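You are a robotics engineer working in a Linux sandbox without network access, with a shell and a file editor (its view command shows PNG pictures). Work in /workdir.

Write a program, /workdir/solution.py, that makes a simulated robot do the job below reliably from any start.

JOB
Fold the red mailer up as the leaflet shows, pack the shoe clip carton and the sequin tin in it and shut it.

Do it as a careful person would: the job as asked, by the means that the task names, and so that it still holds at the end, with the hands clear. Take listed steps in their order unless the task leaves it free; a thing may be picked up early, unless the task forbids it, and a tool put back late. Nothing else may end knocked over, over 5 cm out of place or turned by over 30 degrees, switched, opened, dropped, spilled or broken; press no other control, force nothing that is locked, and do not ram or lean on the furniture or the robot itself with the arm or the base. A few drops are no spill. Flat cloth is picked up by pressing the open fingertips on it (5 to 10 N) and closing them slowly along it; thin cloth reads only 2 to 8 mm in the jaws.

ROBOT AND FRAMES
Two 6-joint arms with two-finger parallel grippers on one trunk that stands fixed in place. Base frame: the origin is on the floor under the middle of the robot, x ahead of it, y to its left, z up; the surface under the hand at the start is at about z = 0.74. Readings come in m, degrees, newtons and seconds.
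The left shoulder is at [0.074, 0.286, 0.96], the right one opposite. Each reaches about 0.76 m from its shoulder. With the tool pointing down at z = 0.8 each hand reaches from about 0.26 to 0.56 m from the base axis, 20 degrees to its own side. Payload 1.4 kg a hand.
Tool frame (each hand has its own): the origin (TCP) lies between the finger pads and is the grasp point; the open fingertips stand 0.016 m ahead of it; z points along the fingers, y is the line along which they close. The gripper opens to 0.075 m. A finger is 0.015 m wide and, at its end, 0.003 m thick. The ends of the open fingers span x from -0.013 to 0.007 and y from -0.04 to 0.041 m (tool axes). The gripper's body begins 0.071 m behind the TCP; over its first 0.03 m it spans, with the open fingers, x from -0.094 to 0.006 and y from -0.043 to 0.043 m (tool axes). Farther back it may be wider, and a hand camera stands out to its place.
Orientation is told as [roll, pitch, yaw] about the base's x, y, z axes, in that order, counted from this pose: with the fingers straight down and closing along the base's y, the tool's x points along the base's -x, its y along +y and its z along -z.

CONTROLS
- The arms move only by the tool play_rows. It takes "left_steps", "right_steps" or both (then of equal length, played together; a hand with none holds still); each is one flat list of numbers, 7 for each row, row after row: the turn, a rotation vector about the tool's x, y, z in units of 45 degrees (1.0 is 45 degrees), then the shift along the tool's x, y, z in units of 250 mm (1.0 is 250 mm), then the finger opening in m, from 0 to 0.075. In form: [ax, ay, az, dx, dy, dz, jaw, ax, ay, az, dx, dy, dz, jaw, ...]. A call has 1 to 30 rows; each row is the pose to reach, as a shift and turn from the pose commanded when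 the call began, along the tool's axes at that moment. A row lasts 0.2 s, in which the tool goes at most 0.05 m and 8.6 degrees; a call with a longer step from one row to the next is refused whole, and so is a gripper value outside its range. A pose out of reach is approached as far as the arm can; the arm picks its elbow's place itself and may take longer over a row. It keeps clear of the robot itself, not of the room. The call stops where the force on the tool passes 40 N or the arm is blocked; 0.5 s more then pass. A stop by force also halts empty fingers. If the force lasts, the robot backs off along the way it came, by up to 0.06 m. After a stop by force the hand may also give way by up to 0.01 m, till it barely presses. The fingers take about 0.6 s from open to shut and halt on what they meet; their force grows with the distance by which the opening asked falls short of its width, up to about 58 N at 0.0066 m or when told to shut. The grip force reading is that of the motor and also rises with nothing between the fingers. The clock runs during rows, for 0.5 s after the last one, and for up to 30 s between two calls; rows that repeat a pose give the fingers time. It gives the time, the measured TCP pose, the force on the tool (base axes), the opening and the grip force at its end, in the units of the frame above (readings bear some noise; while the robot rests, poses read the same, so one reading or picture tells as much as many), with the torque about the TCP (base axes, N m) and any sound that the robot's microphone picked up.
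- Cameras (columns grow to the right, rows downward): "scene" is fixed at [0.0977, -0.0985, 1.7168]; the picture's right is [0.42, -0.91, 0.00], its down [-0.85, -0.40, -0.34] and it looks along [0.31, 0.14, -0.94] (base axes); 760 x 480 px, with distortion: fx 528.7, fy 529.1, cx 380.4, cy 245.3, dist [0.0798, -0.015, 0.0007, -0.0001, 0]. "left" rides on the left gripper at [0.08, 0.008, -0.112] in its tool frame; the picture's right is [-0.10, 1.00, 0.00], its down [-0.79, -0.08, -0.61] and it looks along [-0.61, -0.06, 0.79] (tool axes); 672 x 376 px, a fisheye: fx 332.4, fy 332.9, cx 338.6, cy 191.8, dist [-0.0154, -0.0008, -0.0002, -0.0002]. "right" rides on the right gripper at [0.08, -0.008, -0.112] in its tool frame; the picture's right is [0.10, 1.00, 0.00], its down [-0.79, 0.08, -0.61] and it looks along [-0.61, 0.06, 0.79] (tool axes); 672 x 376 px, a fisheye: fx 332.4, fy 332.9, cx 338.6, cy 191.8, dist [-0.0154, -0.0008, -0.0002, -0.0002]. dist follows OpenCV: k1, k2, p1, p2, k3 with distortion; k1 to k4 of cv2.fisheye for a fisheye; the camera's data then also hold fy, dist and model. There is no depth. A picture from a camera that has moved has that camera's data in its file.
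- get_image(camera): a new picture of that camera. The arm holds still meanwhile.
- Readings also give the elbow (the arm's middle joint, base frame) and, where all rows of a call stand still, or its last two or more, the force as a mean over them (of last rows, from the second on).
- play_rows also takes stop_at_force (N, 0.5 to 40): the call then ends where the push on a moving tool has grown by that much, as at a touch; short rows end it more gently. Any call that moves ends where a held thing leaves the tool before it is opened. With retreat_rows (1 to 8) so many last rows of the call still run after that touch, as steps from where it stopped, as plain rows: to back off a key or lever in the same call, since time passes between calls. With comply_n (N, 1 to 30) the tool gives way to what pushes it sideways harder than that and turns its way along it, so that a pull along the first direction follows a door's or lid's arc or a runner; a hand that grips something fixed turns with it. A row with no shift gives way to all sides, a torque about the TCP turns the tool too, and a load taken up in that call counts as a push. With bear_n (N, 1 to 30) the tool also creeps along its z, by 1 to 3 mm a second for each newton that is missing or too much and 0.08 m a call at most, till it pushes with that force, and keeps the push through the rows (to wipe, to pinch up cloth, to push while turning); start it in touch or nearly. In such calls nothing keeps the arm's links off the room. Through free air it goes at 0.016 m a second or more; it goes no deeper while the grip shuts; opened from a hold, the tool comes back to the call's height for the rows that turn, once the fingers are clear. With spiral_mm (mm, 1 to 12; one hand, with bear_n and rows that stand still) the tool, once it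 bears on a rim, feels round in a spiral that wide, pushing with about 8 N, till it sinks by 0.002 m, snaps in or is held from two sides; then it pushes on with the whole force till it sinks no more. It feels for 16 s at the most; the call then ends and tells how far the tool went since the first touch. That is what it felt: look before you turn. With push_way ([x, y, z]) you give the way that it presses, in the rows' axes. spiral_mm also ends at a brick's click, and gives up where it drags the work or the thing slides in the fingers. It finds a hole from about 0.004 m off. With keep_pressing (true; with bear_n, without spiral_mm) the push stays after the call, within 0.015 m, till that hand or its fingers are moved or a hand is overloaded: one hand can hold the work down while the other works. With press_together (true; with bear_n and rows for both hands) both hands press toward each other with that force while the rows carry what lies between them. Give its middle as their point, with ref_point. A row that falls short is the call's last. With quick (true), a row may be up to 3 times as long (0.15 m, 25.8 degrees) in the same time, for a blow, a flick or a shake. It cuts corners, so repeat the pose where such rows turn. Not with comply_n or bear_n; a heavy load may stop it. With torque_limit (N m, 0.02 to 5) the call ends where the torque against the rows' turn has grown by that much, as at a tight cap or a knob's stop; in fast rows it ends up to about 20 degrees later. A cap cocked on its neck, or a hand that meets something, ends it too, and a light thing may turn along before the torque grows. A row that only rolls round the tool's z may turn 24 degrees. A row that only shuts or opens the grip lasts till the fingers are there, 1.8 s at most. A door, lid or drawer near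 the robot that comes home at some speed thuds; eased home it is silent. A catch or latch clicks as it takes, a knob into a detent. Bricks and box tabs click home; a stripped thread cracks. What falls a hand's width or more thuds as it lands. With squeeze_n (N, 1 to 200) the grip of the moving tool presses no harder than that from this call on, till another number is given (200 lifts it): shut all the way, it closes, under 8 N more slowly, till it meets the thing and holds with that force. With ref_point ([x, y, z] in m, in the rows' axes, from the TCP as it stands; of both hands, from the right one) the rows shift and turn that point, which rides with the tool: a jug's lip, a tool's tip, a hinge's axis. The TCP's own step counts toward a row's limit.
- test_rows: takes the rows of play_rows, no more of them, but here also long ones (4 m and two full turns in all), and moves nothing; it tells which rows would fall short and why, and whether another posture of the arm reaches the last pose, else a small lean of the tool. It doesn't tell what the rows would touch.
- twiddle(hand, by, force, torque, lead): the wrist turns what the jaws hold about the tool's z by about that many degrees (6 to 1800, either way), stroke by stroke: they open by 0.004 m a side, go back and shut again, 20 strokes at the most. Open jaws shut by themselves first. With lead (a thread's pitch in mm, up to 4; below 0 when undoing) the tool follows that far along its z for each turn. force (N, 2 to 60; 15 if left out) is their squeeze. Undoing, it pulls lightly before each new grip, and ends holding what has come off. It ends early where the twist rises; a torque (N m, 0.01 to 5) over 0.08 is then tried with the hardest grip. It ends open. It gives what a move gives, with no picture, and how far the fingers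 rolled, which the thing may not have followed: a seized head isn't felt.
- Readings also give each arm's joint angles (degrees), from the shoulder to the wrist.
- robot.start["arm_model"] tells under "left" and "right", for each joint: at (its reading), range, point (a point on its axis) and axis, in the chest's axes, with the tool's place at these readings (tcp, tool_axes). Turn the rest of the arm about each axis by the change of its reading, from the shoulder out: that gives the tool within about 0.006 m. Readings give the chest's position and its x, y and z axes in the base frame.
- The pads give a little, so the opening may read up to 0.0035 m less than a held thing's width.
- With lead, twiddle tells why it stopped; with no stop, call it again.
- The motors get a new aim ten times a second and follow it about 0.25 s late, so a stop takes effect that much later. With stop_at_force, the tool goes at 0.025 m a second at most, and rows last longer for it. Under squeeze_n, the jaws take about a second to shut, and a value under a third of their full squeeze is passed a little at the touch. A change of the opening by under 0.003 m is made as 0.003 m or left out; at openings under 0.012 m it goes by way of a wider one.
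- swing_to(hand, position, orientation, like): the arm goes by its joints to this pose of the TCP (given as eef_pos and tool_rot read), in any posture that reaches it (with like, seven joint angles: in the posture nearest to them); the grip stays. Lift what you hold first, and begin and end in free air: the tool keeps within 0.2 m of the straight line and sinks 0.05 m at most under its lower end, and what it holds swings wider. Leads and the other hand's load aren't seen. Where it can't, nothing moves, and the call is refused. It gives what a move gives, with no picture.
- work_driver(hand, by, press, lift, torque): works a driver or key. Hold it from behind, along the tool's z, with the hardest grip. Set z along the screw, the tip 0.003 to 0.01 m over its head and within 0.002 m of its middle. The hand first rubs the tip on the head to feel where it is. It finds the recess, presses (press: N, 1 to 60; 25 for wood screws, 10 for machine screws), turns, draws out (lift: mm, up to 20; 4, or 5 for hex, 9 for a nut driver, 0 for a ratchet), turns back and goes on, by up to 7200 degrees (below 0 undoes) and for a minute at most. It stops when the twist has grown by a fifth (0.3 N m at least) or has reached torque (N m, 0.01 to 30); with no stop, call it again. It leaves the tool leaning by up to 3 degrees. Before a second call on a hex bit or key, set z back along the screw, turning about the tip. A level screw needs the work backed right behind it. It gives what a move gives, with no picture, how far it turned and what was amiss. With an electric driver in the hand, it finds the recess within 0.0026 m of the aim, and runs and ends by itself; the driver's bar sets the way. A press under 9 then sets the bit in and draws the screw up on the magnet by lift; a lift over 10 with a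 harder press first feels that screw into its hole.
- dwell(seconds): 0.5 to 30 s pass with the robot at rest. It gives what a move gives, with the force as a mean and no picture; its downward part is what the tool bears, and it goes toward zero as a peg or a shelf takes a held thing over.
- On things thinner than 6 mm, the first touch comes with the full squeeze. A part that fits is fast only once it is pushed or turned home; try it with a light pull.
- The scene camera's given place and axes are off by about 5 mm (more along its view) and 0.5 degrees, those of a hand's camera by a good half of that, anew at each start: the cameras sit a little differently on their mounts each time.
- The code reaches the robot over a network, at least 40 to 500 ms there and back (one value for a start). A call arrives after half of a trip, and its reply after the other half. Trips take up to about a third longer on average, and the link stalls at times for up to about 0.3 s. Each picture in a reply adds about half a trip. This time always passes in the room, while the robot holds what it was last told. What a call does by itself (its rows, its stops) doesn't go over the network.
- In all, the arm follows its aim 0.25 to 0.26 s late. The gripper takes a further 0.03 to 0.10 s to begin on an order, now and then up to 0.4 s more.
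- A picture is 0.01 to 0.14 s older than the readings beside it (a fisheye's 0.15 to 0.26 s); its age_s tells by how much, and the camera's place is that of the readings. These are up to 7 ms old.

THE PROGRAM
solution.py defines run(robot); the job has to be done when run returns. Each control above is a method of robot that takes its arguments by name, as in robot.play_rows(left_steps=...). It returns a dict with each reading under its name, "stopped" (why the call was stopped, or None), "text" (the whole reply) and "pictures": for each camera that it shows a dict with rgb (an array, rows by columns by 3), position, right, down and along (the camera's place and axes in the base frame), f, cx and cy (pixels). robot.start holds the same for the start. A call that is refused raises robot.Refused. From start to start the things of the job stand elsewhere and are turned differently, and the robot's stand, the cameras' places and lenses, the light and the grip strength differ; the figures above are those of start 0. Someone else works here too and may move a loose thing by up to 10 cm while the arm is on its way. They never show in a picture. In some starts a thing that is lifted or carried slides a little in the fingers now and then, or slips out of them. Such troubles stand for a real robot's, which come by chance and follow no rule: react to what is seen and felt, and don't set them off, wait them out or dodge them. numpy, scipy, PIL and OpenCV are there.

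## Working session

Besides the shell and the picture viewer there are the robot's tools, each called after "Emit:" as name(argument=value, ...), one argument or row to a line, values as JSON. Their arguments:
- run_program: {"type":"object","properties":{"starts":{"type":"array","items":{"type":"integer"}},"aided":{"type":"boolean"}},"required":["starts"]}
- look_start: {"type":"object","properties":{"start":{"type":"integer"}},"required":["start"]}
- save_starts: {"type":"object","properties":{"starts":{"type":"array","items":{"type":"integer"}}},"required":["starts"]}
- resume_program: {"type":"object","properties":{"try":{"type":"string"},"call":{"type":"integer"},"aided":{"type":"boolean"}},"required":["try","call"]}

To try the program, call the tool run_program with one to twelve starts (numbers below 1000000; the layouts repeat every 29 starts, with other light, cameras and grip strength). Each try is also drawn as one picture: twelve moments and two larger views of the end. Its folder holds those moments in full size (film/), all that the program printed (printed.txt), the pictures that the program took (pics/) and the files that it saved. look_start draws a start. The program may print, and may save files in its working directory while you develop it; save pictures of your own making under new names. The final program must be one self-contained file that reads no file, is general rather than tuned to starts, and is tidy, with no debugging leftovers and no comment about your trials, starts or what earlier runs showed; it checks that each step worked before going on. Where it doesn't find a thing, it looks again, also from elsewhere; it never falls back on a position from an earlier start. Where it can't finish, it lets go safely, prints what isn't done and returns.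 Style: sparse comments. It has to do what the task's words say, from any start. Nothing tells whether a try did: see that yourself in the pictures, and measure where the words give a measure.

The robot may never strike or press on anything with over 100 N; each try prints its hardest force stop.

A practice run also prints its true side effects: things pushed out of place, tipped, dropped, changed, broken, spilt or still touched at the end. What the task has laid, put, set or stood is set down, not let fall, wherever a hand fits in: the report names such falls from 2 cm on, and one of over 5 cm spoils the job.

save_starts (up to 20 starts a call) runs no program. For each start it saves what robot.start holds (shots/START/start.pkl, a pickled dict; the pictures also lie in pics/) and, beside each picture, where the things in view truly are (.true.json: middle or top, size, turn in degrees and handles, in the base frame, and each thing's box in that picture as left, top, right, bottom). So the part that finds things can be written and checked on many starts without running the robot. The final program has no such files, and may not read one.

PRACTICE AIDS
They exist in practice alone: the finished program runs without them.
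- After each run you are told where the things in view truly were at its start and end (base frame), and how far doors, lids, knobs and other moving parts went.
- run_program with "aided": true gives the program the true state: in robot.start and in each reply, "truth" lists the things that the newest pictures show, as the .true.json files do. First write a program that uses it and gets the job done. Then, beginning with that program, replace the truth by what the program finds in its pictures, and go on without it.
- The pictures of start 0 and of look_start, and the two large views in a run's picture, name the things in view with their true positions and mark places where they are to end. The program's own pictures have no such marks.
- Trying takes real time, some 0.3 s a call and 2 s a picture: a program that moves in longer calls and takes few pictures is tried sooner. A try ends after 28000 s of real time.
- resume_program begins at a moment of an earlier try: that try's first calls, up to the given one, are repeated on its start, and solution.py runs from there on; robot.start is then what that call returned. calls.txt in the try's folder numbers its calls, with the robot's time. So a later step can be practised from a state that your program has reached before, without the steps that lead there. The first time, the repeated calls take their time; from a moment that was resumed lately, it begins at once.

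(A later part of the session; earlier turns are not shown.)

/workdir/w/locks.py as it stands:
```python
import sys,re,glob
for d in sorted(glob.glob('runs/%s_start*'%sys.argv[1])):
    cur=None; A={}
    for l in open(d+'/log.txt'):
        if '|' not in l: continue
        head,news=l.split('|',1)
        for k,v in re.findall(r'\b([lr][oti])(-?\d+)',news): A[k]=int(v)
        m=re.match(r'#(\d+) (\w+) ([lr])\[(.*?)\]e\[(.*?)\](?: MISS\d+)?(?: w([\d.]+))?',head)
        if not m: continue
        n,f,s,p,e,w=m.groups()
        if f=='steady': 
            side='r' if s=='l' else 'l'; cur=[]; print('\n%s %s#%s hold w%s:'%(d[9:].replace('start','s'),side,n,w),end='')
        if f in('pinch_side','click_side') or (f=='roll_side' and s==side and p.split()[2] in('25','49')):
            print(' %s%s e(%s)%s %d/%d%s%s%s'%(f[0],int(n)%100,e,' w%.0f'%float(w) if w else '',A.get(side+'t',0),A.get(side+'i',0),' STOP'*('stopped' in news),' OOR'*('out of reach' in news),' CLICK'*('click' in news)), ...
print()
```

```bash
cd /workdir && for s in 6 9 10 11 13 14 15 17; do echo "--- $s"; grep -E "DEMAND|Backing|WRONG|NOFIT|FAILED|stopped|leant|out of reach" runs/096_start$s/log.txt | cut -c1-260; done; python w/locks.py 096 | cut -c1-250
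```

```text
--- 6
#355 roll_side l[-25 80 20]e[-1 0 -2] | lbe89 lt71 li105 stopped in row 4 (left hand): the held thing left the tool; the commanded pose is now the measured one
--- 9
#155 prise l[173 99 9]e[-5 2 -6] w51.2 |  stopped in row 2 (left hand): the force on the tool passed its limit at 40 N (the readings are from after the stop); the commanded
#155 DEMAND prise: a move was cut short n row 2 (left hand): the force on the tool passed its limit at 40 N (the readings are from after the stop); the commanded pose is now the measured one
Backing off: a move was cut short.
--- 10
#379 pinch_side l[-22 75 23]e[0 1 -1] |  stopped in row 1 (left hand): the held thing left the tool; the commanded pose is now the measured one
--- 11
#368 roll_side l[-22 79 22]e[-1 0 -2] | lt72 li102 stopped in row 4 (left hand): the held thing left the tool; the commanded pose is now the measured one
--- 13
#140 prise l[-81 39 5]e[1 2 -4] w61.6 |  box[395 -4 17 0] stopped in row 3 (left hand): the force on the tool passed its limit at 40 N (the readings are from after the stop); the commanded
#140 DEMAND prise: a move was cut short n row 3 (left hand): the force on the tool passed its limit at 40 N (the readings are from after the stop); the commanded pose is now the measured one
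Backing off: a move was cut short.
--- 14
#464 pinch_side r[-16 82 22]e[1 1 -1] | rt70 ri109 box[429 49 -2 0] stopped in row 5 (right hand): the held thing left the tool; the commanded pose is now the measured one
#472 pinch_side r[-20 92 9]e[-1 0 0] |  box[430 48 -2 0] stopped in row 2 (right hand): the force on the tool passed its limit at 40 N (the readings are from after the stop); the commande
--- 15
#299 ears see0.83 t0  off[ 1.2 -4.4 -0.3] rbe+74 WRONG |  
#404 pinch_side l[-17 88 12]e[-1 -1 0] | fr86 stopped in row 2 (left hand): the force on the tool passed its limit at 40 N (the readings are from after the stop); the commanded
--- 17
#92 prise l[-80 39 5]e[0 2 -4] w61.0 |  stopped in row 2 (left hand): the force on the tool passed its limit at 40 N (the readings are from after the stop); the commanded
#92 DEMAND prise: a move was cut short n row 2 (left hand): the force on the tool passed its limit at 40 N (the readings are from after the stop); the commanded pose is now the measured one
Backing off: a move was cut short.
#123 prise l[-83 40 4]e[0 2 -4] w63.7 |  box[396 2 17 0] stopped in row 3 (left hand): the force on the tool passed its limit at 40 N (the readings are from after the stop); the commanded
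#123 DEMAND prise: a move was cut short n row 3 (left hand): the force on the tool passed its limit at 40 N (the readings are from after the stop); the commanded pose is now the measured one
Backing off: a move was cut short.

s10 l#365 hold w2.2: r75 e(-1 -3 -2) 68/53; r78 e(-3 -6 -2) 79/90; p79 e(0 1 -1) 79/90 STOP; p80 e(0 -2 2) 68/112; p85 e(-1 -3 3) w10 73/108; p86 e(0 -4 3) w11 76/104; p87 e(1 -4 2) w14 79/102; p88 e(2 -5 2) w17 79/102 CLICK; p89 e(2 -5 2) w20 81/99;
s10 r#477 hold w8.9: r87 e(-3 2 -7) 92/33; r90 e(-2 -2 2) w21 94/68; p91 e(-3 -1 6) 89/73; p92 e(-3 -1 6) w18 82/84; p93 e(-3 5 5) 71/109; p94 e(-2 3 7) w9 75/105; p97 e(-2 2 7) w10 81/99 CLICK; p98 e(-2 2 7) w12 88/92; p99 e(-6 10 -9) 88/92; p0 e(2 
s11 l#355 hold w2.4: r65 e(-3 -3 -2) 68/50; p69 e(0 -4 1) 72/98; p70 e(0 -1 1) 69/111; p75 e(-1 -2 1) w10 74/106; p76 e(-1 -2 1) w12 79/101; p77 e(-1 -3 1) w15 81/99 CLICK; p78 e(-1 -3 1) w17 83/98; p79 e(-7 8 -7) 83/98; p80 e(-2 0 -1) 83/98; c3 e(0 
s13 l#408 hold w2.4: r18 e(-3 -4 -4) 70/51; r21 e(-3 -5 -4) 74/96; p22 e(-2 -4 -1) 74/96; p23 e(-1 -2 0) 69/111; p27 e(-2 -2 0) w10 73/107; p28 e(-1 -3 0) w12 77/104; p29 e(-1 -3 0) w14 77/104; p30 e(1 -8 0) w16 79/101; p31 e(1 -8 -1) w19 79/101 CLIC
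s13 r#522 hold w8.9: r32 e(-5 4 -8) 95/32; r35 e(-5 -2 1) w21 92/69; p37 e(-4 0 5) w16 76/92; p38 e(-3 5 4) 71/109; p39 e(-4 3 4) w9 77/103; p42 e(-5 2 4) w10 83/97 CLICK; p43 e(-5 2 4) w13 91/90; p44 e(-6 11 -6) 91/90; p45 e(0 -1 -1) 91/90; c60 e(0 
s14 l#346 hold wNone: r56 e(-2 -3 -3) 68/55; r59 e(-3 -8 -5) 81/89; p60 e(1 -6 0) 76/92; p61 e(0 -3 -1) 68/112; p65 e(-1 -3 1) w10 73/107; p66 e(-1 -4 0) w12 78/102; p67 e(0 -5 0) w14 80/100 CLICK; p69 e(-7 5 -9) 80/100; p70 e(2 -4 1) 80/100; c89 e(-
s15 l#379 hold w2.2: r89 e(-3 -3 -4) 68/55; r92 e(-5 -6 -2) 76/95; p93 e(-1 -5 -1) 76/95; p94 e(-2 -1 -1) 68/112; p98 e(-2 -3 0) w10 72/108; p99 e(-1 -3 0) w12 75/105; p0 e(0 -4 0) w14 77/103; p2 e(1 -8 0) w19 79/101; p3 e(1 -8 -1) w23 79/101 CLICK; 
s17 l#385 hold w2.2: r95 e(-4 -1 -4) 67/58; r98 e(-6 -4 -6) 78/94; p99 e(-2 -3 -1) 72/96; p0 e(-3 0 -1) 69/111; p4 e(-5 -2 -2) w10 74/106; p5 e(-4 -3 -2) w12 77/103; p6 e(-4 -3 -2) w15 80/101 CLICK; p7 e(-3 -3 -3) w18 82/99; p8 e(-8 8 -8) 80/99; p9 e
s6 l#342 hold w2.2: r52 e(-6 -4 -5) 68/57; p56 e(-1 -2 0) 71/100; p57 e(-2 0 0) 68/112; p62 e(-4 -1 -1) w10 74/106; p63 e(-4 -2 -1) w13 79/102; p64 e(-4 -2 -1) w15 79/102 CLICK; p65 e(-4 -2 -1) w18 82/98; p66 e(-7 7 -7) 82/98; p67 e(0 -2 0) 82/98; c8
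s6 r#451 hold w9.0: r61 e(-4 3 -6) 86/39; r64 e(-6 -2 0) w21 92/70; p65 e(-5 -1 4) 87/76; p66 e(-4 3 4) 70/110; p67 e(-4 2 4) w9 70/110; p70 e(-6 1 4) w10 75/106; p71 e(-5 0 3) w12 81/99 CLICK; p72 e(-6 0 3) w15 85/96; p73 e(-9 9 -9) 85/96; p74 e(0 1
s9 l#398 hold w2.2: r8 e(-3 -1 -4) 65/60; r11 e(-7 -4 -6) w20 76/94; p12 e(-1 -2 -1) 76/94; p13 e(-2 0 -1) 67/113; p17 e(-4 -3 -2) w10 71/109; p18 e(-4 -3 -2) w12 75/105; p19 e(-4 -3 -2) w15 78/102; p20 e(-4 -3 -3) w18 80/102 CLICK; p21 e(-4 -4 -3) w
s9 r#513 hold w9.0: r23 e(-2 3 -8) 88/38; r26 e(-2 -2 -3) w22 92/70; p27 e(-3 0 0) 82/84; p28 e(-3 2 1) 72/108; p32 e(-2 1 2) w10 80/100 CLICK; p33 e(-1 -2 2) w12 82/98; p34 e(-3 8 -6) 82/98; p35 e(-1 -1 0) 82/98; c55 e(2 -2 2) 82/96; c56 e(1 -2 3) 8
```

View /workdir/runs/096_start17/film.png

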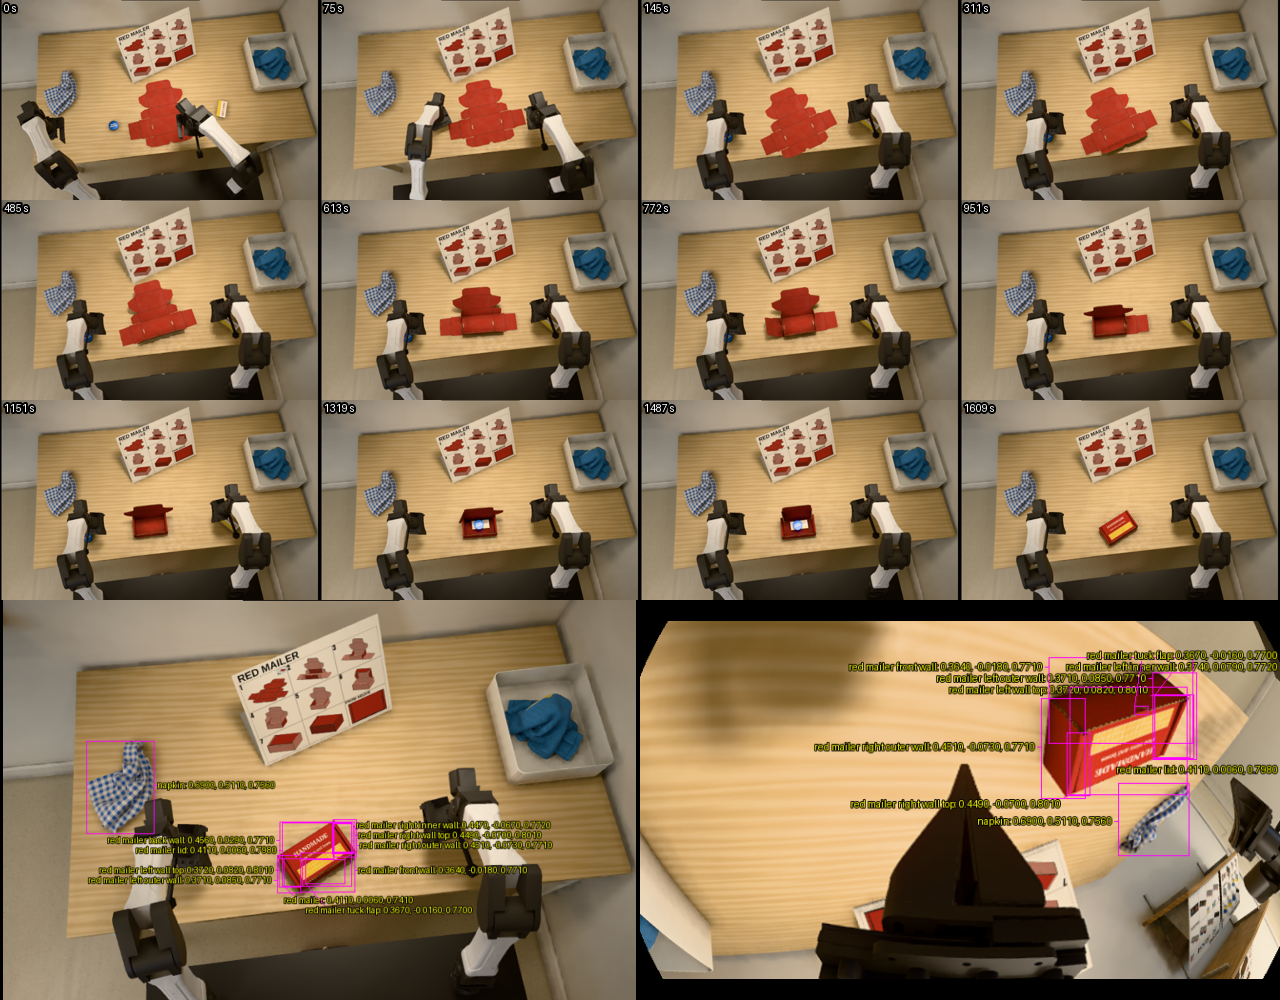

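```bash
cd /workdir && cat src/c_job.py
```

```text
# Work on the mailer is written for the left arm in the mailer's own axes (u, v, height above
# the table) and mirrored for the right arm, so v always grows toward the arm's own side.
BLANK_PLACE = np.array([394.0, 0, 17])
FRONT_PLACE = np.array([434.0, 15, 3])
BACK_PLACE = np.array([421.0, 0, 11])
BOX_PLACE = np.array([432.0, 0, 0])
SIDE_PLACES = BOX_PLACE, BOX_PLACE + 42 * Y
CLOSING_PLACE = np.array([412.0, 0, 25])
VANTAGES = [(340, 240, 10), (410, 330, 0), (350, 150, 18), (330, 400, 18)]
TABLE_TOP = (430, 0), (200, 560)
MATCH = 0.33
WIDTHS = {'carton': 47, 'tin': 52}
EAR_IN = 68


def vec(*parts):
    return np.array(parts, float)


def sin(degrees):
    return np.sin(np.radians(degrees))


def cos(degrees):
    return np.cos(np.radians(degrees))


def keyed(t, *rows):
    rows = np.array(rows, float)
    return [np.interp(t, rows[:, 0], column) for column in rows.T[1:]]


def hand(yaw, back=0.0, out=0.0):
    """Tool axes, the wrist leaning back toward the robot and out toward the arm's own side."""
    return rot(Y, -back) @ rot(X, -out) @ stance(yaw)


def rod(lean, bearing):
    return stance(bearing - 90, lean, bearing)


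def slant(T, sweep, toe):
    """A way in from the side, swept toward the crease of a panel with the axes T and toed in toward it."""
    return T @ [-cos(toe) * sin(sweep), -cos(toe) * cos(sweep), sin(toe)]


def behind(w, by):
    return To(w.p - by * w.R[:, 2], w.R, w.jaw)


def unloaded(shape, *stops):
    return [To(w.p, w.R, w.jaw, 0 * Z) for w in (shape(t)[0] for t in stops)]


def beyond(rest, *stops):
    return [rest] + [t for t in stops if t > rest + 8]


def outside(name, point, angles):
    """A point on the outer face of a panel, and the panel's axes (normal last, pointing inward)."""
    T, t = unfold((0, 0, 0), [angles.get(crease, 0) for crease in CREASES])[name]
    return T @ [*point, -CARD / 2] + t - TABLE * Z, T


def against(name, point, R, angles, moment):
    """Shut fingers on the outside of a panel, turning it about its crease."""
    panel = PANELS[name]
    p, T = outside(name, point, angles)
    f = np.linspace(0, 1, 60)[:, None, None]
    skin = np.concatenate([(h[:4] * (1 - f) + h[4:8] * f).reshape(-1, 3) for h in hand_hulls(p, R, 0, 1)[3:]])
    skin = (skin - p) @ T + [*point, 0]
    over = (skin @ panel.normals.T < (panel.outline * panel.normals).sum(1)).all(1)
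    lever = np.linalg.norm(np.cross(panel.axis, [*point, 0] - panel.pivot))
    return To(p - T[:, 2] * skin[over, 2].max(), R, 0, moment / lever * T[:, 2]), T, angles


class Hands(Rig):
    """Moves in the mailer's axes."""

    def __init__(self, robot):
        super().__init__(robot)
        self.belief = Belief(self.arms)
        self.spots = {}
        self.stops = 0

    def other(self, arm):
        return self.arms[arm is self.left]

    def axes(self, arm):
        return rot(Z, self.belief.place[2]) * [1, arm.side, 1]

    def world(self, arm, w):
        B, origin = self.axes(arm), np.r_[self.belief.place[:2], TABLE]
        return To(None if w.p is None else origin + B @ w.p, None if w.R is None else B @ w.R * [1, arm.side, 1], w.jaw,
                  None if w.load is None else np.r_[B @ w.load[:3], arm.side * B @ w.load[3:]], w.step)

    def aim(self, arm):
        B, origin = self.axes(arm), np.r_[self.belief.place[:2], TABLE]
        return To(B.T @ (arm.aim[0] - origin), B.T @ arm.aim[1] * [1, arm.side, 1])

    def fixed(self, arm, p, R, jaw=None):
        """A waypoint that is tied to the table, not to the mailer (mirrored all the same)."""
        turn = self.axes(arm).T * [1, arm.side, 1]
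        return To(turn @ p - self.axes(arm).T @ [*self.belief.place[:2], 0], turn @ R, jaw)

    def crease(self, arm, name):
        return CREASES.index(name.replace('left', arm.name) if arm else name)

    def angle(self, arm, name):
        return self.belief.angles[self.crease(arm, name)]

    def expect(self, arm, angles, spread=3.0):
        for name, angle in angles.items():
            self.belief.reset([self.belief.ANGLES.start + self.crease(arm, name)], angle, spread)

    def demand(self, condition, trouble):
        if not condition:
            raise Failed(trouble)

    def go(self, paths, step=30.0, hold=0, sliding=False, **options):
        """Where card is meant to slide between the fingers, the stop that this may cause is no failure."""
        paths = {arm: [self.world(arm, w) for w in path] for arm, path in paths.items()}
        whole = self.move(paths, step, hold, **options)
        self.stops += not whole
        self.demand(whole or sliding, 'a move was cut short')

    def room(self, arm, postures, jaws):
        """For each posture, the least gap between the arm and everything else."""
        other = self.other(arm)
        read = np.array([arm.balls(q, jaw) for q, jaw in zip(postures, jaws)])
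        P = np.array([arm.balls(q, jaw, True) for q, jaw in zip(postures, jaws)])
        x, y, z = np.moveaxis(P, -1, 0)
        beside = cdist(read.reshape(-1, 3), other.balls(other.q, other.width)) - BALLS[:, 5]
        trunk = read[..., 0] - np.where(np.abs(read[..., 1]) < 140, 184, 170) + 999 * (BALLS[:, 0] == 3)
        gaps = [z - TABLE, trunk, beside.min(1).reshape(x.shape) - 10,
                np.maximum(z - TABLE - 260, 665 - x), np.max([z - TABLE - 100, 400 + y, 490 - x], 0)]
        for name, (R, t) in unfold(self.belief.place, self.belief.angles).items():
            panel, local = PANELS[name], (P - t) @ R
            beyond = (local @ panel.normals.T - (panel.outline * panel.normals).sum(1)).max(-1)
            gaps.append(np.hypot(beyond.clip(0), local[..., 2]) - CARD / 2)
        for spot in self.spots.values():
            gaps.append(np.maximum(np.hypot(x - spot[0], y - spot[1]) - 45, z - TABLE - 20))
        return (np.min(gaps, 0) - BALLS[:, 5]).min(1)

    def route(self, arm, goal, jaw):
        """Postures and openings that lead to a goal with room to spare."""
        ends, jaws = (arm.q, goal), (arm.jaw, jaw)
        tight, tips = self.room(arm, ends, jaws), [arm.pose(q) for q in ends]
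        random, best = np.random.default_rng(0), (-np.inf,)
        for attempt in range(150):
            size = min(attempt, 25) * 6
            stops = [ends[0]]
            for q, (p, R) in zip(ends, tips):
                shift = random.uniform([-0.5, -0.3, 0, 0], [0.5, 1, 1, 0.7]) * size
                via = arm.solve(p + shift[:3] * [1, arm.side, 1] - shift[3] * R[:, 2], R, q)[0]
                stops.append(via + random.normal(0, size / 1000, 6) * (attempt % 2))
            stops = np.clip(stops + [goal], arm.limits[:, 0] + 0.05, arm.limits[:, 1] - 0.05)
            legs = [np.linspace(a, b, int(np.ceil((np.abs(b - a) / [0.05, 0.05, 0.05, 0.1, 0.1, 0.12]).max())) + 1)[1:]
                    for a, b in zip(stops, stops[1:])]
            path = np.concatenate(legs + [[goal]])
            openings = np.where(np.arange(len(path)) < len(legs[0]) + len(legs[1]) // 2, *jaws)
            far = cdist([arm.forward(q)[0] for q in path], [arm.forward(q)[0] for q in ends])
            spare = (self.room(arm, path, openings) - (tight - 2 + far / 5).min(1).clip(None, 24)).min()
            best = max(best, (spare, -attempt, path, openings))
            if best[0] > -attempt / 20:
                break
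        self.demand(best[0] > -12, 'no free way for the %s arm' % arm.name)
        return best[2:]

    def travel(self, arm, w, hold=0):
        if arm.adrift or np.linalg.norm(arm.pose()[0] - arm.aim[0]) > 15:
            self.anchor(arm)
        w = self.world(arm, w)
        goal, miss = arm.solve(w.p, w.R, HOME)
        self.demand(miss < 25, 'a place is out of the %s arm\'s reach' % arm.name)
        path = [To(*arm.pose(q), jaw) for q, jaw in zip(*self.route(arm, goal, arm.jaw if w.jaw is None else w.jaw))]
        arm.slack = arm.usual
        self.demand(self.move({arm: path}, 36, hold), 'a move was cut short')

    def hold(self, arm, u, v, R, jaw, push):
        """Press the card down on the table."""
        push *= 0.87 ** self.stops
        self.travel(arm, To(vec(u, v, 25), R, jaw))
        self.go({arm: [To(vec(u, v, 10), step=8), To(vec(u, v, 3), step=4), To(load=-push * Z / 2), To(load=-push * Z)]}, hold=1)

    def lift_off(self, arm, height=20.0):
        """Waypoints that take a hand up from where it presses."""
        p = self.aim(arm).p
        return [To(load=0 * Z), To(p + 8 * Z, step=8), To(p + height * Z)]

    def park(self, *arms):
        for arm in arms or self.arms:
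            self.travel(arm, self.fixed(arm, vec(390, 265, 135), hand(-10, 8, 24), 0), hold=1)

    def withdraw(self):
        """Let go and draw the hands back, the one that holds the mailer down last."""
        waiting = sorted(self.arms, key=lambda arm: -arm.load[2])
        for arm in waiting * 2:
            if arm in waiting and self.draw_back(arm):
                waiting.remove(arm)

    def draw_back(self, arm):
        (p, R), whole = arm.pose(), True
        if arm.load.any() or self.room(arm, [arm.q], [arm.width])[0] < 15:
            jaw = min(arm.width + 20, OPEN) if arm.width > 1.2 else 0
            whole = self.move({arm: [To(p, R, load=0 * Z), To(jaw=jaw), To(), To(), To(p - 45 * R[:, 2] + 8 * Z)]}, 12)
        self.anchor(arm)
        return whole

    def recover(self, failure):
        print('Backing off: %s.' % failure)
        self.withdraw()

    def shoot(self, arm):
        """A picture from a hand's camera or, for None, from the scene camera."""
        name = arm.name if arm else 'scene'
        view = View(self.robot.get_image(camera=name)['pictures'][name], arm)
        self.belief.prepare(view)
        return view

    def see(self, arms, doubtful):
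        doubtful = [CREASES[self.crease(arms[0], name)] for name in doubtful]
        return self.belief.fit([self.shoot(arm) for arm in arms], doubtful)

    def look(self, *arms, doubtful=()):
        before = self.belief.place.copy()
        self.demand(self.see(arms, doubtful), 'the mailer does not look as it should')
        self.demand(np.abs((self.belief.place - before) * [1, 1, 3]).max() < 35, 'the mailer has moved')

    def inspect(self, arm, doubtful=()):
        """Look at the mailer from both sides and, where it does not fit, once more from higher up."""
        cameras = arm, self.other(arm), None
        self.park(*cameras[:2])
        if not self.see(cameras, doubtful):
            for other in self.arms:
                self.travel(other, self.fixed(other, vec(340, 220, 230), hand(-25, 10, 15), 0), hold=1)
            self.demand(self.see(cameras, [*doubtful, 'front', 'back', 'lid']), 'the mailer cannot be made out')

    def repeat(self, step, arm, done, doubtful=(), tries=3):
        """Do a step until the pictures show that it has worked."""
        self.stops = 0
        for _ in range(tries):
            if done():
                return
            try:
                step(arm)
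            except Failed as failure:
                self.recover(failure)
            self.inspect(arm, doubtful)
        self.demand(done(), 'it did not work in %d tries' % tries)

    def shut(self, arm, squeeze):
        self.go({arm: [To(jaw=0)]}, hold=5, squeeze_n=squeeze)
        for _ in range(4):
            width = arm.width
            self.wait()
            if width - arm.width < 0.5:
                break
        return arm.width

    def sweep(self, shapes, stops, limit=2.0, **options):
        """Follow panels round their creases; what the fingertips lag behind is made up by a harder push."""
        extra = {arm: np.zeros(3) for arm in shapes}
        for start, end in zip(stops, stops[1:]):
            paths = {arm: [] for arm in shapes}
            for arm, shape in shapes.items():
                for t in np.linspace(start, end, int(abs(end - start) // 8) + 2)[1:]:
                    w, T, _ = shape(t)
                    w.load[:3] += T @ extra[arm]
                    paths[arm].append(w)
            self.go(paths, 10, **options)
            for arm, shape in shapes.items():
                extra[arm] = np.clip(extra[arm] + 0.7 * (self.axes(arm) @ shape(end)[1]).T @ arm.lacking(), -limit, limit)

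    def prise(self, arm, crease, way, length, R, push):
        """Pin the card at a crease with one finger, catch the flap's edge with the other and roll the hand to lift it."""
        def rolled(angle, width):
            T = rot(np.cross(way, Z), angle)
            half = width / 2 * T @ way
            pin = vec(*crease, CARD + 6 * abs(R[2, 0])) - np.clip(width - length, 0, 5) * way
            return To(pin + half, T @ R, load=np.r_[-push * Z, np.cross(half, push * Z) * (1 if angle > 0 else 0.2)])

        wide, push = min(length + 11, OPEN), push * 0.87 ** self.stops
        w = rolled(-2, wide)
        self.travel(arm, To(w.p + 45 * Z, w.R, OPEN))
        self.go({arm: [To(w.p + 30 * Z, step=12)]}, hold=2)
        self.look(arm)
        self.go({arm: [To(w.p + 7 * Z, w.R, wide)]}, 6)
        self.settle(arm)
        self.go({arm: [To(w.p, step=4), w]}, hold=1)
        self.go({arm: [To(rolled(-2, length + 5).p, jaw=length - 7)]}, hold=5, squeeze_n=26)
        for angles in [7], [14], [21, 28, 35]:
            self.go({arm: [rolled(angle, max(arm.width + 3, length)) for angle in angles]}, 5)
        self.wait(3)
        w = rolled(35, length)
        self.go({arm: [To(load=w.load / 4), To(jaw=min(length + 4, OPEN), load=0 * Z), To(),
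                       To(w.p - 15 * w.R[:, 2], step=8), To(w.p - 15 * w.R[:, 2] + 20 * Z)]})
```

```bash
cd /workdir && cat src/d_fold.py
```

```text
class Folder(Hands):
    """From the flat blank to the open box."""

    def __init__(self, robot):
        super().__init__(robot)
        self.locked = set()

    def survey(self):
        """Find the flat blank."""
        belief = self.belief
        for arm in self.arms:
            self.anchor(arm)
        for x, y, back in VANTAGES:
            self.go({arm: [self.fixed(arm, vec(x, y, 200), hand(0, back, 5), OPEN)] for arm in self.arms}, 36, hold=2)
            views = [self.shoot(arm) for arm in (None, *self.arms)]
            found = [belief.search([view], reach=100) for view in views]
            areas = [view.overlap(unfold(x[:3], x[3:])) for view, x in zip(views, found)]
            if max(areas) > 35e3:
                belief.reset(belief.PLACE, found[np.argmax(areas)][:3], [15, 15, 4])
                return
        raise Failed('the mailer is nowhere to be seen')

    def calibrate(self, *poses):
        """Learn the arms' and cameras' errors from pictures of the flat blank."""
        belief = self.belief
        x, y = np.clip(belief.place[:2], [360, -90], [440, 90])
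        for u, v, height, yaw, lean, toward in poses:
            paths = {}
            for arm in self.arms:
                w = self.fixed(arm, vec(x + u, y * arm.side + v, height), stance(yaw, lean, toward), OPEN)
                paths[arm] = [To(w.p + 10 * Z, w.R, OPEN), To(w.p, step=5)]
            self.go(paths, hold=2)
            for arm in self.arms:
                self.learn(arm)
            for view in [self.shoot(arm) for arm in self.arms]:
                belief.absorb(view)
        belief.absorb(self.shoot(None))

    def near(self, goal, by):
        return np.abs((self.belief.place - goal) * [1, 1, 3]).max() < by

    def drag(self, goal):
        """Slide the blank to another place under two fingertips."""
        def touch(arm, place):
            p = vec(place[0], place[1] * arm.side, 3) + rot(Z, place[2] * arm.side) @ (118 * Y)
            return self.fixed(arm, p, hand(-20, np.interp(p[0], [270, 380, 500], [-18, 6, 18]), 16), 0)

        def shape(arm, t):
            w, way = touch(arm, start + (goal - start) * t / length), touch(arm, goal).p - touch(arm, start).p
            return To(w.p, w.R, 0, 2.4 * way / max(np.linalg.norm(way), 10) - 6 * Z), np.eye(3), {}

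        for arm in self.arms:
            w = touch(arm, self.belief.place)
            self.travel(arm, To(w.p + 45 * Z, w.R, 0), hold=1)
        self.look(*self.arms)
        start = self.belief.place.copy()
        length = np.linalg.norm((goal - start) * [1, 1, 2])
        self.go({arm: [To(w.p + 9 * Z, w.R, step=10), To(w.p, step=4), To(load=-6 * Z)]
                 for arm in self.arms for w in [touch(arm, start)]}, hold=1)
        stops = [*np.linspace(0, length, int(length // 35) + 2), length, length]
        self.sweep({arm: partial(shape, arm) for arm in self.arms}, stops, limit=vec(2.5, 2.5, 0))
        self.go({arm: self.lift_off(arm, 40) for arm in self.arms})
        self.belief.reset(self.belief.PLACE, goal, [6, 6, 3])

    def prise_front(self, arm):
        self.prise(arm, (-51.5, 40), -X, 58.5, hand(-90), 19)
        self.expect(arm, {'front': 16})

    def lift_front(self, holder):
        """Get a finger under the front wall's edge and push the wall up."""
        pusher, R = self.other(holder), hand(-92, 23, 46)

        def shape(t):
            r, over = keyed(t, (66, 58.5, 13), (92, 44, 0))
            moment, skew = keyed(t, (14, 340, 35), (36, 300, 25), (70, 280, 8), (90, 280, -10), (108, 280, -20))
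            moment *= np.clip((t - rest) / 22, 0, 1)
            T = rot(Y, t)
            edge = vec(-51.5, 55, CARD / 2) + T @ [-r, 0, -CARD / 2]
            tip = edge + min(over, (edge[2] - 11) / -R[2, 2]) * R[:, 2]
            return To(tip + 25 * R[:, 1], R, 50, moment / r * T @ [sin(skew) / cos(skew), 0, 1]), T, {'front': t}

        self.hold(holder, 12, 15, hand(-30, -16, 38), 0, 19)
        rest = self.angle(pusher, 'front')
        w, = unloaded(shape, rest)
        self.travel(pusher, To(w.p + [0, 10, 45], R, OPEN), hold=2)
        self.look(pusher)
        self.go({pusher: [To(w.p + [-11, 0, 22], jaw=50), To(w.p + [-10, 0, 0], step=5)]})
        self.settle(pusher)
        self.sweep({pusher: shape}, beyond(rest, 25, 38, 55, 72, 86, 95), limit=1.5)
        self.go({pusher: unloaded(shape, 90, 72, 48)}, 12)
        self.expect(holder, {'front': 50})
        self.go({pusher: [behind(self.aim(pusher), 50)], holder: self.lift_off(holder)})

    def prise_wing(self, arm):
        self.prise(arm, (170, 77.2), Y, 49.3, hand(0, 34, 0), 16)
        self.expect(arm, {'left wing': 16})

    def lift_back(self, lifter):
        """Get a finger under the wing and raise the back wall by the lid."""
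        holder, rest = self.other(lifter), self.angle(lifter, 'back')

        def shape(t):
            r, v, sweep, toe, jaw, moment = keyed(
                t, (0, 114, 92, -17, -21, 75, 340), (12, 111, 78, -12, -22, 75, 340), (30, 106, 60, -2, -23, 75, 340),
                (45, 104, 58, 8, -19, 70, 320), (70, 104, 58, 20, -6, 50, 270), (90, 104, 58, 24, 4, 40, 270))
            T = rot(Y, -t)
            R = aimed(slant(T, sweep, toe), -rot(Y, -min(t, 21 + 0.7 * t))[:, 2])
            tip = np.maximum(vec(51.5, v, CARD / 2) + T @ [r, 0, -CARD / 2], [-99, 0, 3])
            moment *= np.clip((t - rest) / 12, 0, 1)
            return To(tip - jaw / 2 * R[:, 1], R, jaw, moment / r * T[:, 2]), T, {'back': t}

        def beside(t):
            w, = unloaded(shape, t)
            return To(w.p - (1.3 * t + 62) * w.R[:, 2] * [1, 1, min(t / 20, 1)], w.R, w.jaw)

        self.hold(holder, -3, 45, hand(-92, 2, 24), 0, 20)
        start = max(rest - 12, 0)
        w = beside(start)
        self.travel(lifter, To(w.p + 25 * Z, w.R, w.jaw))
        self.go({lifter: [To(w.p + 5 * Z)]}, 8)
        self.settle(lifter)
        self.go({lifter: [w, *unloaded(shape, start)]}, 8)
        self.sweep({lifter: shape}, beyond(start, 15, 35, 55, 78), limit=1.5)
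        self.wait(2)
        self.expect(holder, {'back': 38})
        self.go({lifter: unloaded(shape, 70, 55, 42, 30) + [beside(30)]}, 16)
        self.go({holder: self.lift_off(holder)})

    def bend(self, wall, arm):
        """Take a wall by its ear and bend it well over. The hand bears straight down, so nothing slides."""
        name, (ahead, end) = 'left %s ear' % wall, (1, 142) if wall == 'back' else (-1, 150)
        rest, ear = self.angle(arm, wall), self.angle(arm, name)

        def shape(t, moment=0, push=9, toe=None):
            toe = np.interp(t, [40, 55, 90, 120, 140, 150], [24, 14, 0, -8, -18, -26]) if toe is None else toe
            T = rot(Y, -ahead * t) @ rot(X, toe)
            tip = vec(51.5 * ahead, 85, CARD / 2) + T @ [28 * ahead, 26, 0]
            couple = np.cross(vec(51.5 * ahead, 70, 0) - tip, -push * Z) - ahead * moment * Y
            return To(tip, T @ rot(Y, 90 * ahead) @ hand(-90, 0, 54), load=np.r_[-push * Z, couple])

        at, rest = shape(rest, toe=ear).p, max(rest, 54) if wall == 'front' else rest
        w = shape(rest)
        self.travel(arm, behind(To(at, w.R, 40), 50))
        self.go({arm: [To(at)]}, 10, hold=1)
        self.settle(arm, within=2)
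        self.demand(1 < self.shut(arm, 50) < 6, 'the ear is not between the fingers')
        self.go({arm: [w]}, 6)
        for angles in np.linspace(rest + 8, 100, 6), np.linspace(108, end, 5):
            self.go({arm: [shape(t, np.interp(t, [rest, rest + 25, 130, 142], [0, 290, 290, 400])) for t in angles]}, 8)
        self.wait(3)
        self.go({arm: [shape(t, (t - end + 62) * 3.5) for t in np.linspace(end - 10, end - 60, 6)]}, 12)
        self.expect(arm, {wall: end - 64, name: 0, **({'left wing': 1} if wall == 'back' else {})})
        self.release(arm)

    def grip_front(self, arm):
        lean = max(90 - self.angle(arm, 'front'), 0)
        at = vec(-51.5 - 46 * sin(lean), 38, 46)
        self.travel(arm, To(at + 34 * Z, hand(-90, lean, 54), 45))
        self.go({arm: [To(at)]}, 12, hold=1)
        self.settle(arm)
        self.demand(self.shut(arm, 25) < 6, 'the front wall is not between the fingers')

    def carry(self, arm, goal):
        """Slide the mailer to another place by the wall in the hand."""
        w = self.aim(arm)
        self.belief.reset(self.belief.PLACE, goal, [4, 4, 2])
        self.go({arm: [To(w.p + Z, w.R, load=0 * Z)]}, 8, hold=1)
        self.go({arm: [To(w.p, load=-3 * Z)]}, 8, hold=1)

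    def release(self, arm, away=None):
        w = self.aim(arm)
        self.go({arm: [To(load=0 * Z), To(jaw=35), To(), To(), behind(w, 45) if away is None else To(w.p + away)]}, 15)

    def shift(self, goal, arm):
        self.grip_front(arm)
        self.carry(arm, goal)
        self.release(arm)

    def hold_front(self, arm, place):
        """Have the other hand bring the box to a place and hold it down there."""
        holder = self.other(arm)
        self.grip_front(holder)
        self.carry(holder, place)
        self.go({holder: [To(load=-10 * Z)]})
        self.look(arm)

    def ear(self, arm, wall):
        name, ahead = 'left %s ear' % wall, 1 if wall == 'back' else -1
        upright, rest = self.angle(arm, wall), self.angle(arm, name)
        ends = min(upright + 6, 88)
        stances = {'back': [(0, 0, 0, 57), (25, -10, 26, 56), (45, -40, 40, 48), (65, -72, 38, 48), (90, -82, 30, 48)],
                   'front': [(0, -90, 11, 43), (90, -90, 6, 47), (145, -90, -8, 48)]}[wall]

        def shape(t, farther=0):
            # A push near the bottom edge turns the ear and leaves its wall standing.
            lean, height = keyed(t, (0, upright, 67), (50, ends, 70), (100, upright, 72), (146, upright - 3, 70))
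            moment = np.interp(t - rest, [0, 15, 35, 80], [0, 60, 80, 80])
            return against(name, (height * ahead, 120 + farther), hand(*keyed(t, *stances)),
                           {wall: lean, name: t}, moment)

        w, T, _ = shape(rest)
        w = To(w.p - 8 * T[:, 2], w.R, 0)
        self.travel(arm, behind(w, 35))
        self.go({arm: [w]}, 10)
        self.sweep({arm: shape}, beyond(rest, 30, 60, 90, 120, 146), limit=1)
        self.wait(2)
        back = unloaded(lambda t: shape(t, 3), 135, 120, 100, 78)
        self.expect(arm, {name: 80})
        self.go({arm: back + [To(back[-1].p + 20 * Y), behind(To(back[-1].p + 20 * Y, back[-1].R), 20)]}, 14)

    def ears(self, arm):
        holder = self.other(arm)
        self.grip_front(holder)
        self.carry(holder, BOX_PLACE)
        for wall in 'back', 'front':
            if self.angle(arm, 'left %s ear' % wall) < EAR_IN:
                self.park(arm)
                self.look(arm, doubtful=['back'])
                self.ear(arm, wall)
        self.park(arm)
        self.release(holder)

    def prise_side(self, arm):
        self.prise(arm, (-28, 147.3), Y, 64.1, hand(0, 18, 0), 18)
        self.expect(arm, {'left inner': 17})

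    def steady(self, arm):
        """Hold the mailer down by its back ear. Returns the waypoints that then set the back wall upright."""
        def shape(t, ear=90):
            T = rot(Y, 90 - t)
            at = vec(51.5, 85, CARD / 2) + T @ [-28 * sin(ear), 28 * cos(ear), 37]
            moment = np.interp(t, [rest, 88], [0, 130])
            return To(at, T @ hand(0, 55, 0), load=np.r_[-8 * Z, (8 * (51.5 - at[0]) - moment) * Y])

        rest = min(self.angle(arm, 'back'), 87)
        w = shape(rest, self.angle(arm, 'left back ear'))
        self.travel(arm, To(w.p + [-12, 0, 36], w.R, 36))
        self.go({arm: [To(w.p)]}, 12, hold=1)
        self.demand(1 < self.shut(arm, 35) < 12, 'the ear is not between the fingers')
        self.go({arm: [To(load=-4 * Z), shape(rest) if arm.width < 6 else To(load=-7 * Z)]}, 8)
        return [shape(t) for t in np.linspace(rest, 88, 4)[1:]] if arm.width < 6 else [To()]

    def flap(self, outer, top, inner, reach):
        """A point on the outside of the inner wall, the wall's axes (normal last) and the angles."""
        angles = {'left outer': outer, 'left top': top, 'left inner': inner}
        return *outside('left inner', (-18, 154.1 + reach), angles), angles

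    def raise_side(self, arm):
        rest = [self.angle(arm, 'left ' + name) for name in ('outer', 'top', 'inner')]

        def shape(t):
            bend = np.interp(t, [0, 30], [0, 11])
            tip, T, angles = self.flap(rest[0] + t, rest[1] + bend, rest[2] + bend, 38)
            R = hand(0, 0, np.interp(t, [0, 40, 80], [69, 62, 52]))
            return To(tip - 25 * R[:, 1], R, 50, np.interp(t, [0, 30], [0, 2]) * T[:, 2]), T, angles

        self.hold(self.other(arm), -8, 37, hand(-90, 15, 11), 0, 14)
        R = hand(0, 0, 69)
        self.travel(arm, To(vec(-18, 222, 25) - 25 * R[:, 1], R, 50))
        self.go({arm: [To(vec(-18, 222, 8) - 25 * R[:, 1])]}, 6)
        self.settle(arm)
        self.go({arm: [To(vec(-18, 220, 3.3) - 25 * R[:, 1]), To(vec(-18, 192, 3.8) - 25 * R[:, 1])]}, 6)
        self.sweep({arm: shape}, [0, 15, 35, 60, 80], limit=1)
        back = unloaded(shape, 65, 50, 35, 20)
        self.expect(arm, {'left outer': 35, 'left top': rest[1] + 2, 'left inner': rest[2] + 2}, 6)
        self.go({arm: back + [behind(back[-1], 35)]}, 16)
        self.go({self.other(arm): self.lift_off(self.other(arm), 30)})

    def stand_side(self, arm):
        """Where the flap is bent over already, the outer finger stands the wall up and the other passes over the flap."""
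        rest = self.angle(arm, 'left outer')

        def shape(t):
            outer, out, jaw = keyed(t, (20, 20, 69, OPEN), (45, 45, 53, OPEN), (65, 65, 38, OPEN), (90, 90, 38, 68),
                                    (115, 90, 34, 50))
            angles, R = {'left outer': outer}, hand(0, 22, out)
            tip, T = outside('left outer', (-14, 138), angles)
            return To(tip - jaw / 2 * R[:, 1], R, jaw, np.interp(t - rest, [0, 40], [0, 3.8]) * T[:, 2]), T, angles

        w, T, _ = shape(rest)
        w = To(w.p - 8 * T[:, 2], w.R, OPEN)
        self.travel(arm, behind(w, 40))
        self.go({arm: [w]}, 10)
        self.sweep({arm: shape}, beyond(rest, 65, 90, 115), limit=1)

    def roll_side(self, arm, upright):
        rest = [self.angle(arm, 'left ' + name) for name in ('outer', 'top', 'inner')]
        bent = min(rest[1] + rest[2], 60)
        start = rest[0] + bent

        def shape(t):
            outer = np.interp(t, [start, start + 50, 115 + bent], [rest[0], rest[0] + 28, 90]) if t < 180 else 90
            fold = t - outer
            tip, T, angles = self.flap(outer, fold / 2, fold / 2, 37)
            out, back = keyed(t, (60, 52, 10), (130, 50, 18), (155, 30, 22), (180, 18, 24), (210, 7, 24), (260, 0, 22))
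            R = hand(0, back, out)
            tip = tip + np.interp(t, [150, 220], [3, 0]) * R[:, 1] + 6 * sin(back) * max(0, -T[2, 2]) * Z
            jaw = np.clip((91 - tip[1]) / R[1, 1], 12, 50) if t > 180 else 50
            push = np.interp(t, [start, start + 50], [0, 2]) + np.interp(t - bent, [115, 145], [0, 2.5])
            return To(tip + jaw / 2 * R[:, 1], R, jaw, push * T[:, 2] if t < 180 else -4 * Z), T, angles

        if bent < 60:
            w, T, _ = shape(start)
            self.travel(arm, To(w.p - 22 * T[:, 2], w.R, 50))
            self.sweep({arm: shape}, [start, start + 25] + [t for t in range(105, 186, 20) if t > start + 35], limit=1.5)
        else:
            self.stand_side(arm)
        self.sweep({arm: shape}, [185, 205], limit=0)
        self.go({self.other(arm): upright}, 8, hold=1)
        self.expect(arm, {'back': 88})
        self.sweep({arm: shape}, [205, 230, 260], limit=0, sliding=True)

    def pinch_side(self, arm):
        """Squeeze the double wall together and roll the grip inward, which levers the tab down into its slot."""
        def rolled(angle):
            return vec(-17, 83 + 20 * sin(angle), 21), rot(X, angle) @ hand(0, 21)

        self.go({arm: [To(*rolled(0), 18, 0 * Z)]}, 6, sliding=True)
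        for angle in 0, -5, 2, -5, 0:
            self.go({arm: [To(*rolled(angle), 8.8)]}, 6, hold=4, sliding=True, squeeze_n=200)
            if arm.width < 11.5:
                break
        self.demand(arm.width < 11.5, 'the inner wall does not go home')
        self.go({arm: [To(*rolled(0), 0, -8 * Z)]}, 6, hold=4, sliding=True, squeeze_n=26)
        self.expect(arm, {'left outer': 90, 'left top': 84, 'left inner': 95, 'left front ear': 90, 'left back ear': 90}, 1)
        self.release(self.other(arm), vec(-12, 0, 38))
        self.park(self.other(arm))
        for angle in range(5, 26, 4):
            clicked = 'click' in self.heard
            self.go({arm: [To(*rolled(angle), load=vec(0, 0, -10, 750, 0, 0))]}, 6, hold=2, sliding=True)
            if clicked:
                break
        self.go({arm: [To(jaw=arm.width + 14, load=vec(0, 0, -4, 500, 0, 0))]}, hold=3, sliding=True)
        self.go({arm: [To(*rolled(0), 40, 0 * Z), To(), behind(To(*rolled(0)), 55)]}, 12)

    def click_side(self, arm, force):
        """Press on the top of the double wall, so that its tab clicks home."""
        self.travel(arm, To(vec(-4, 81, 82), hand(-90, 10, 3), 0))
        self.go({arm: [To(vec(-4, 81, 70))]}, 6)
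        self.settle(arm)
        self.go({arm: [To(vec(-4, 81, 62))]}, 4)
        for push in 7, 14, force:
            self.go({arm: [To(load=-push * Z)]}, hold=2)
        self.wait(1.5)
        self.go({arm: self.lift_off(arm, 30)})

    def lock_side(self, place, arm):
        if self.angle(arm, 'left outer') < 80:
            self.heard = ''
            self.roll_side(arm, self.steady(self.other(arm)))
            self.pinch_side(arm)
            self.inspect(arm, ['left top', 'back'])
        if self.angle(arm, 'left outer') > 80:
            self.hold_front(arm, place)
            self.click_side(arm, 20)
            if 'click' not in self.heard:
                self.click_side(arm, 24)
            self.locked.add(arm)
            self.park(arm)
            self.release(self.other(arm))
```

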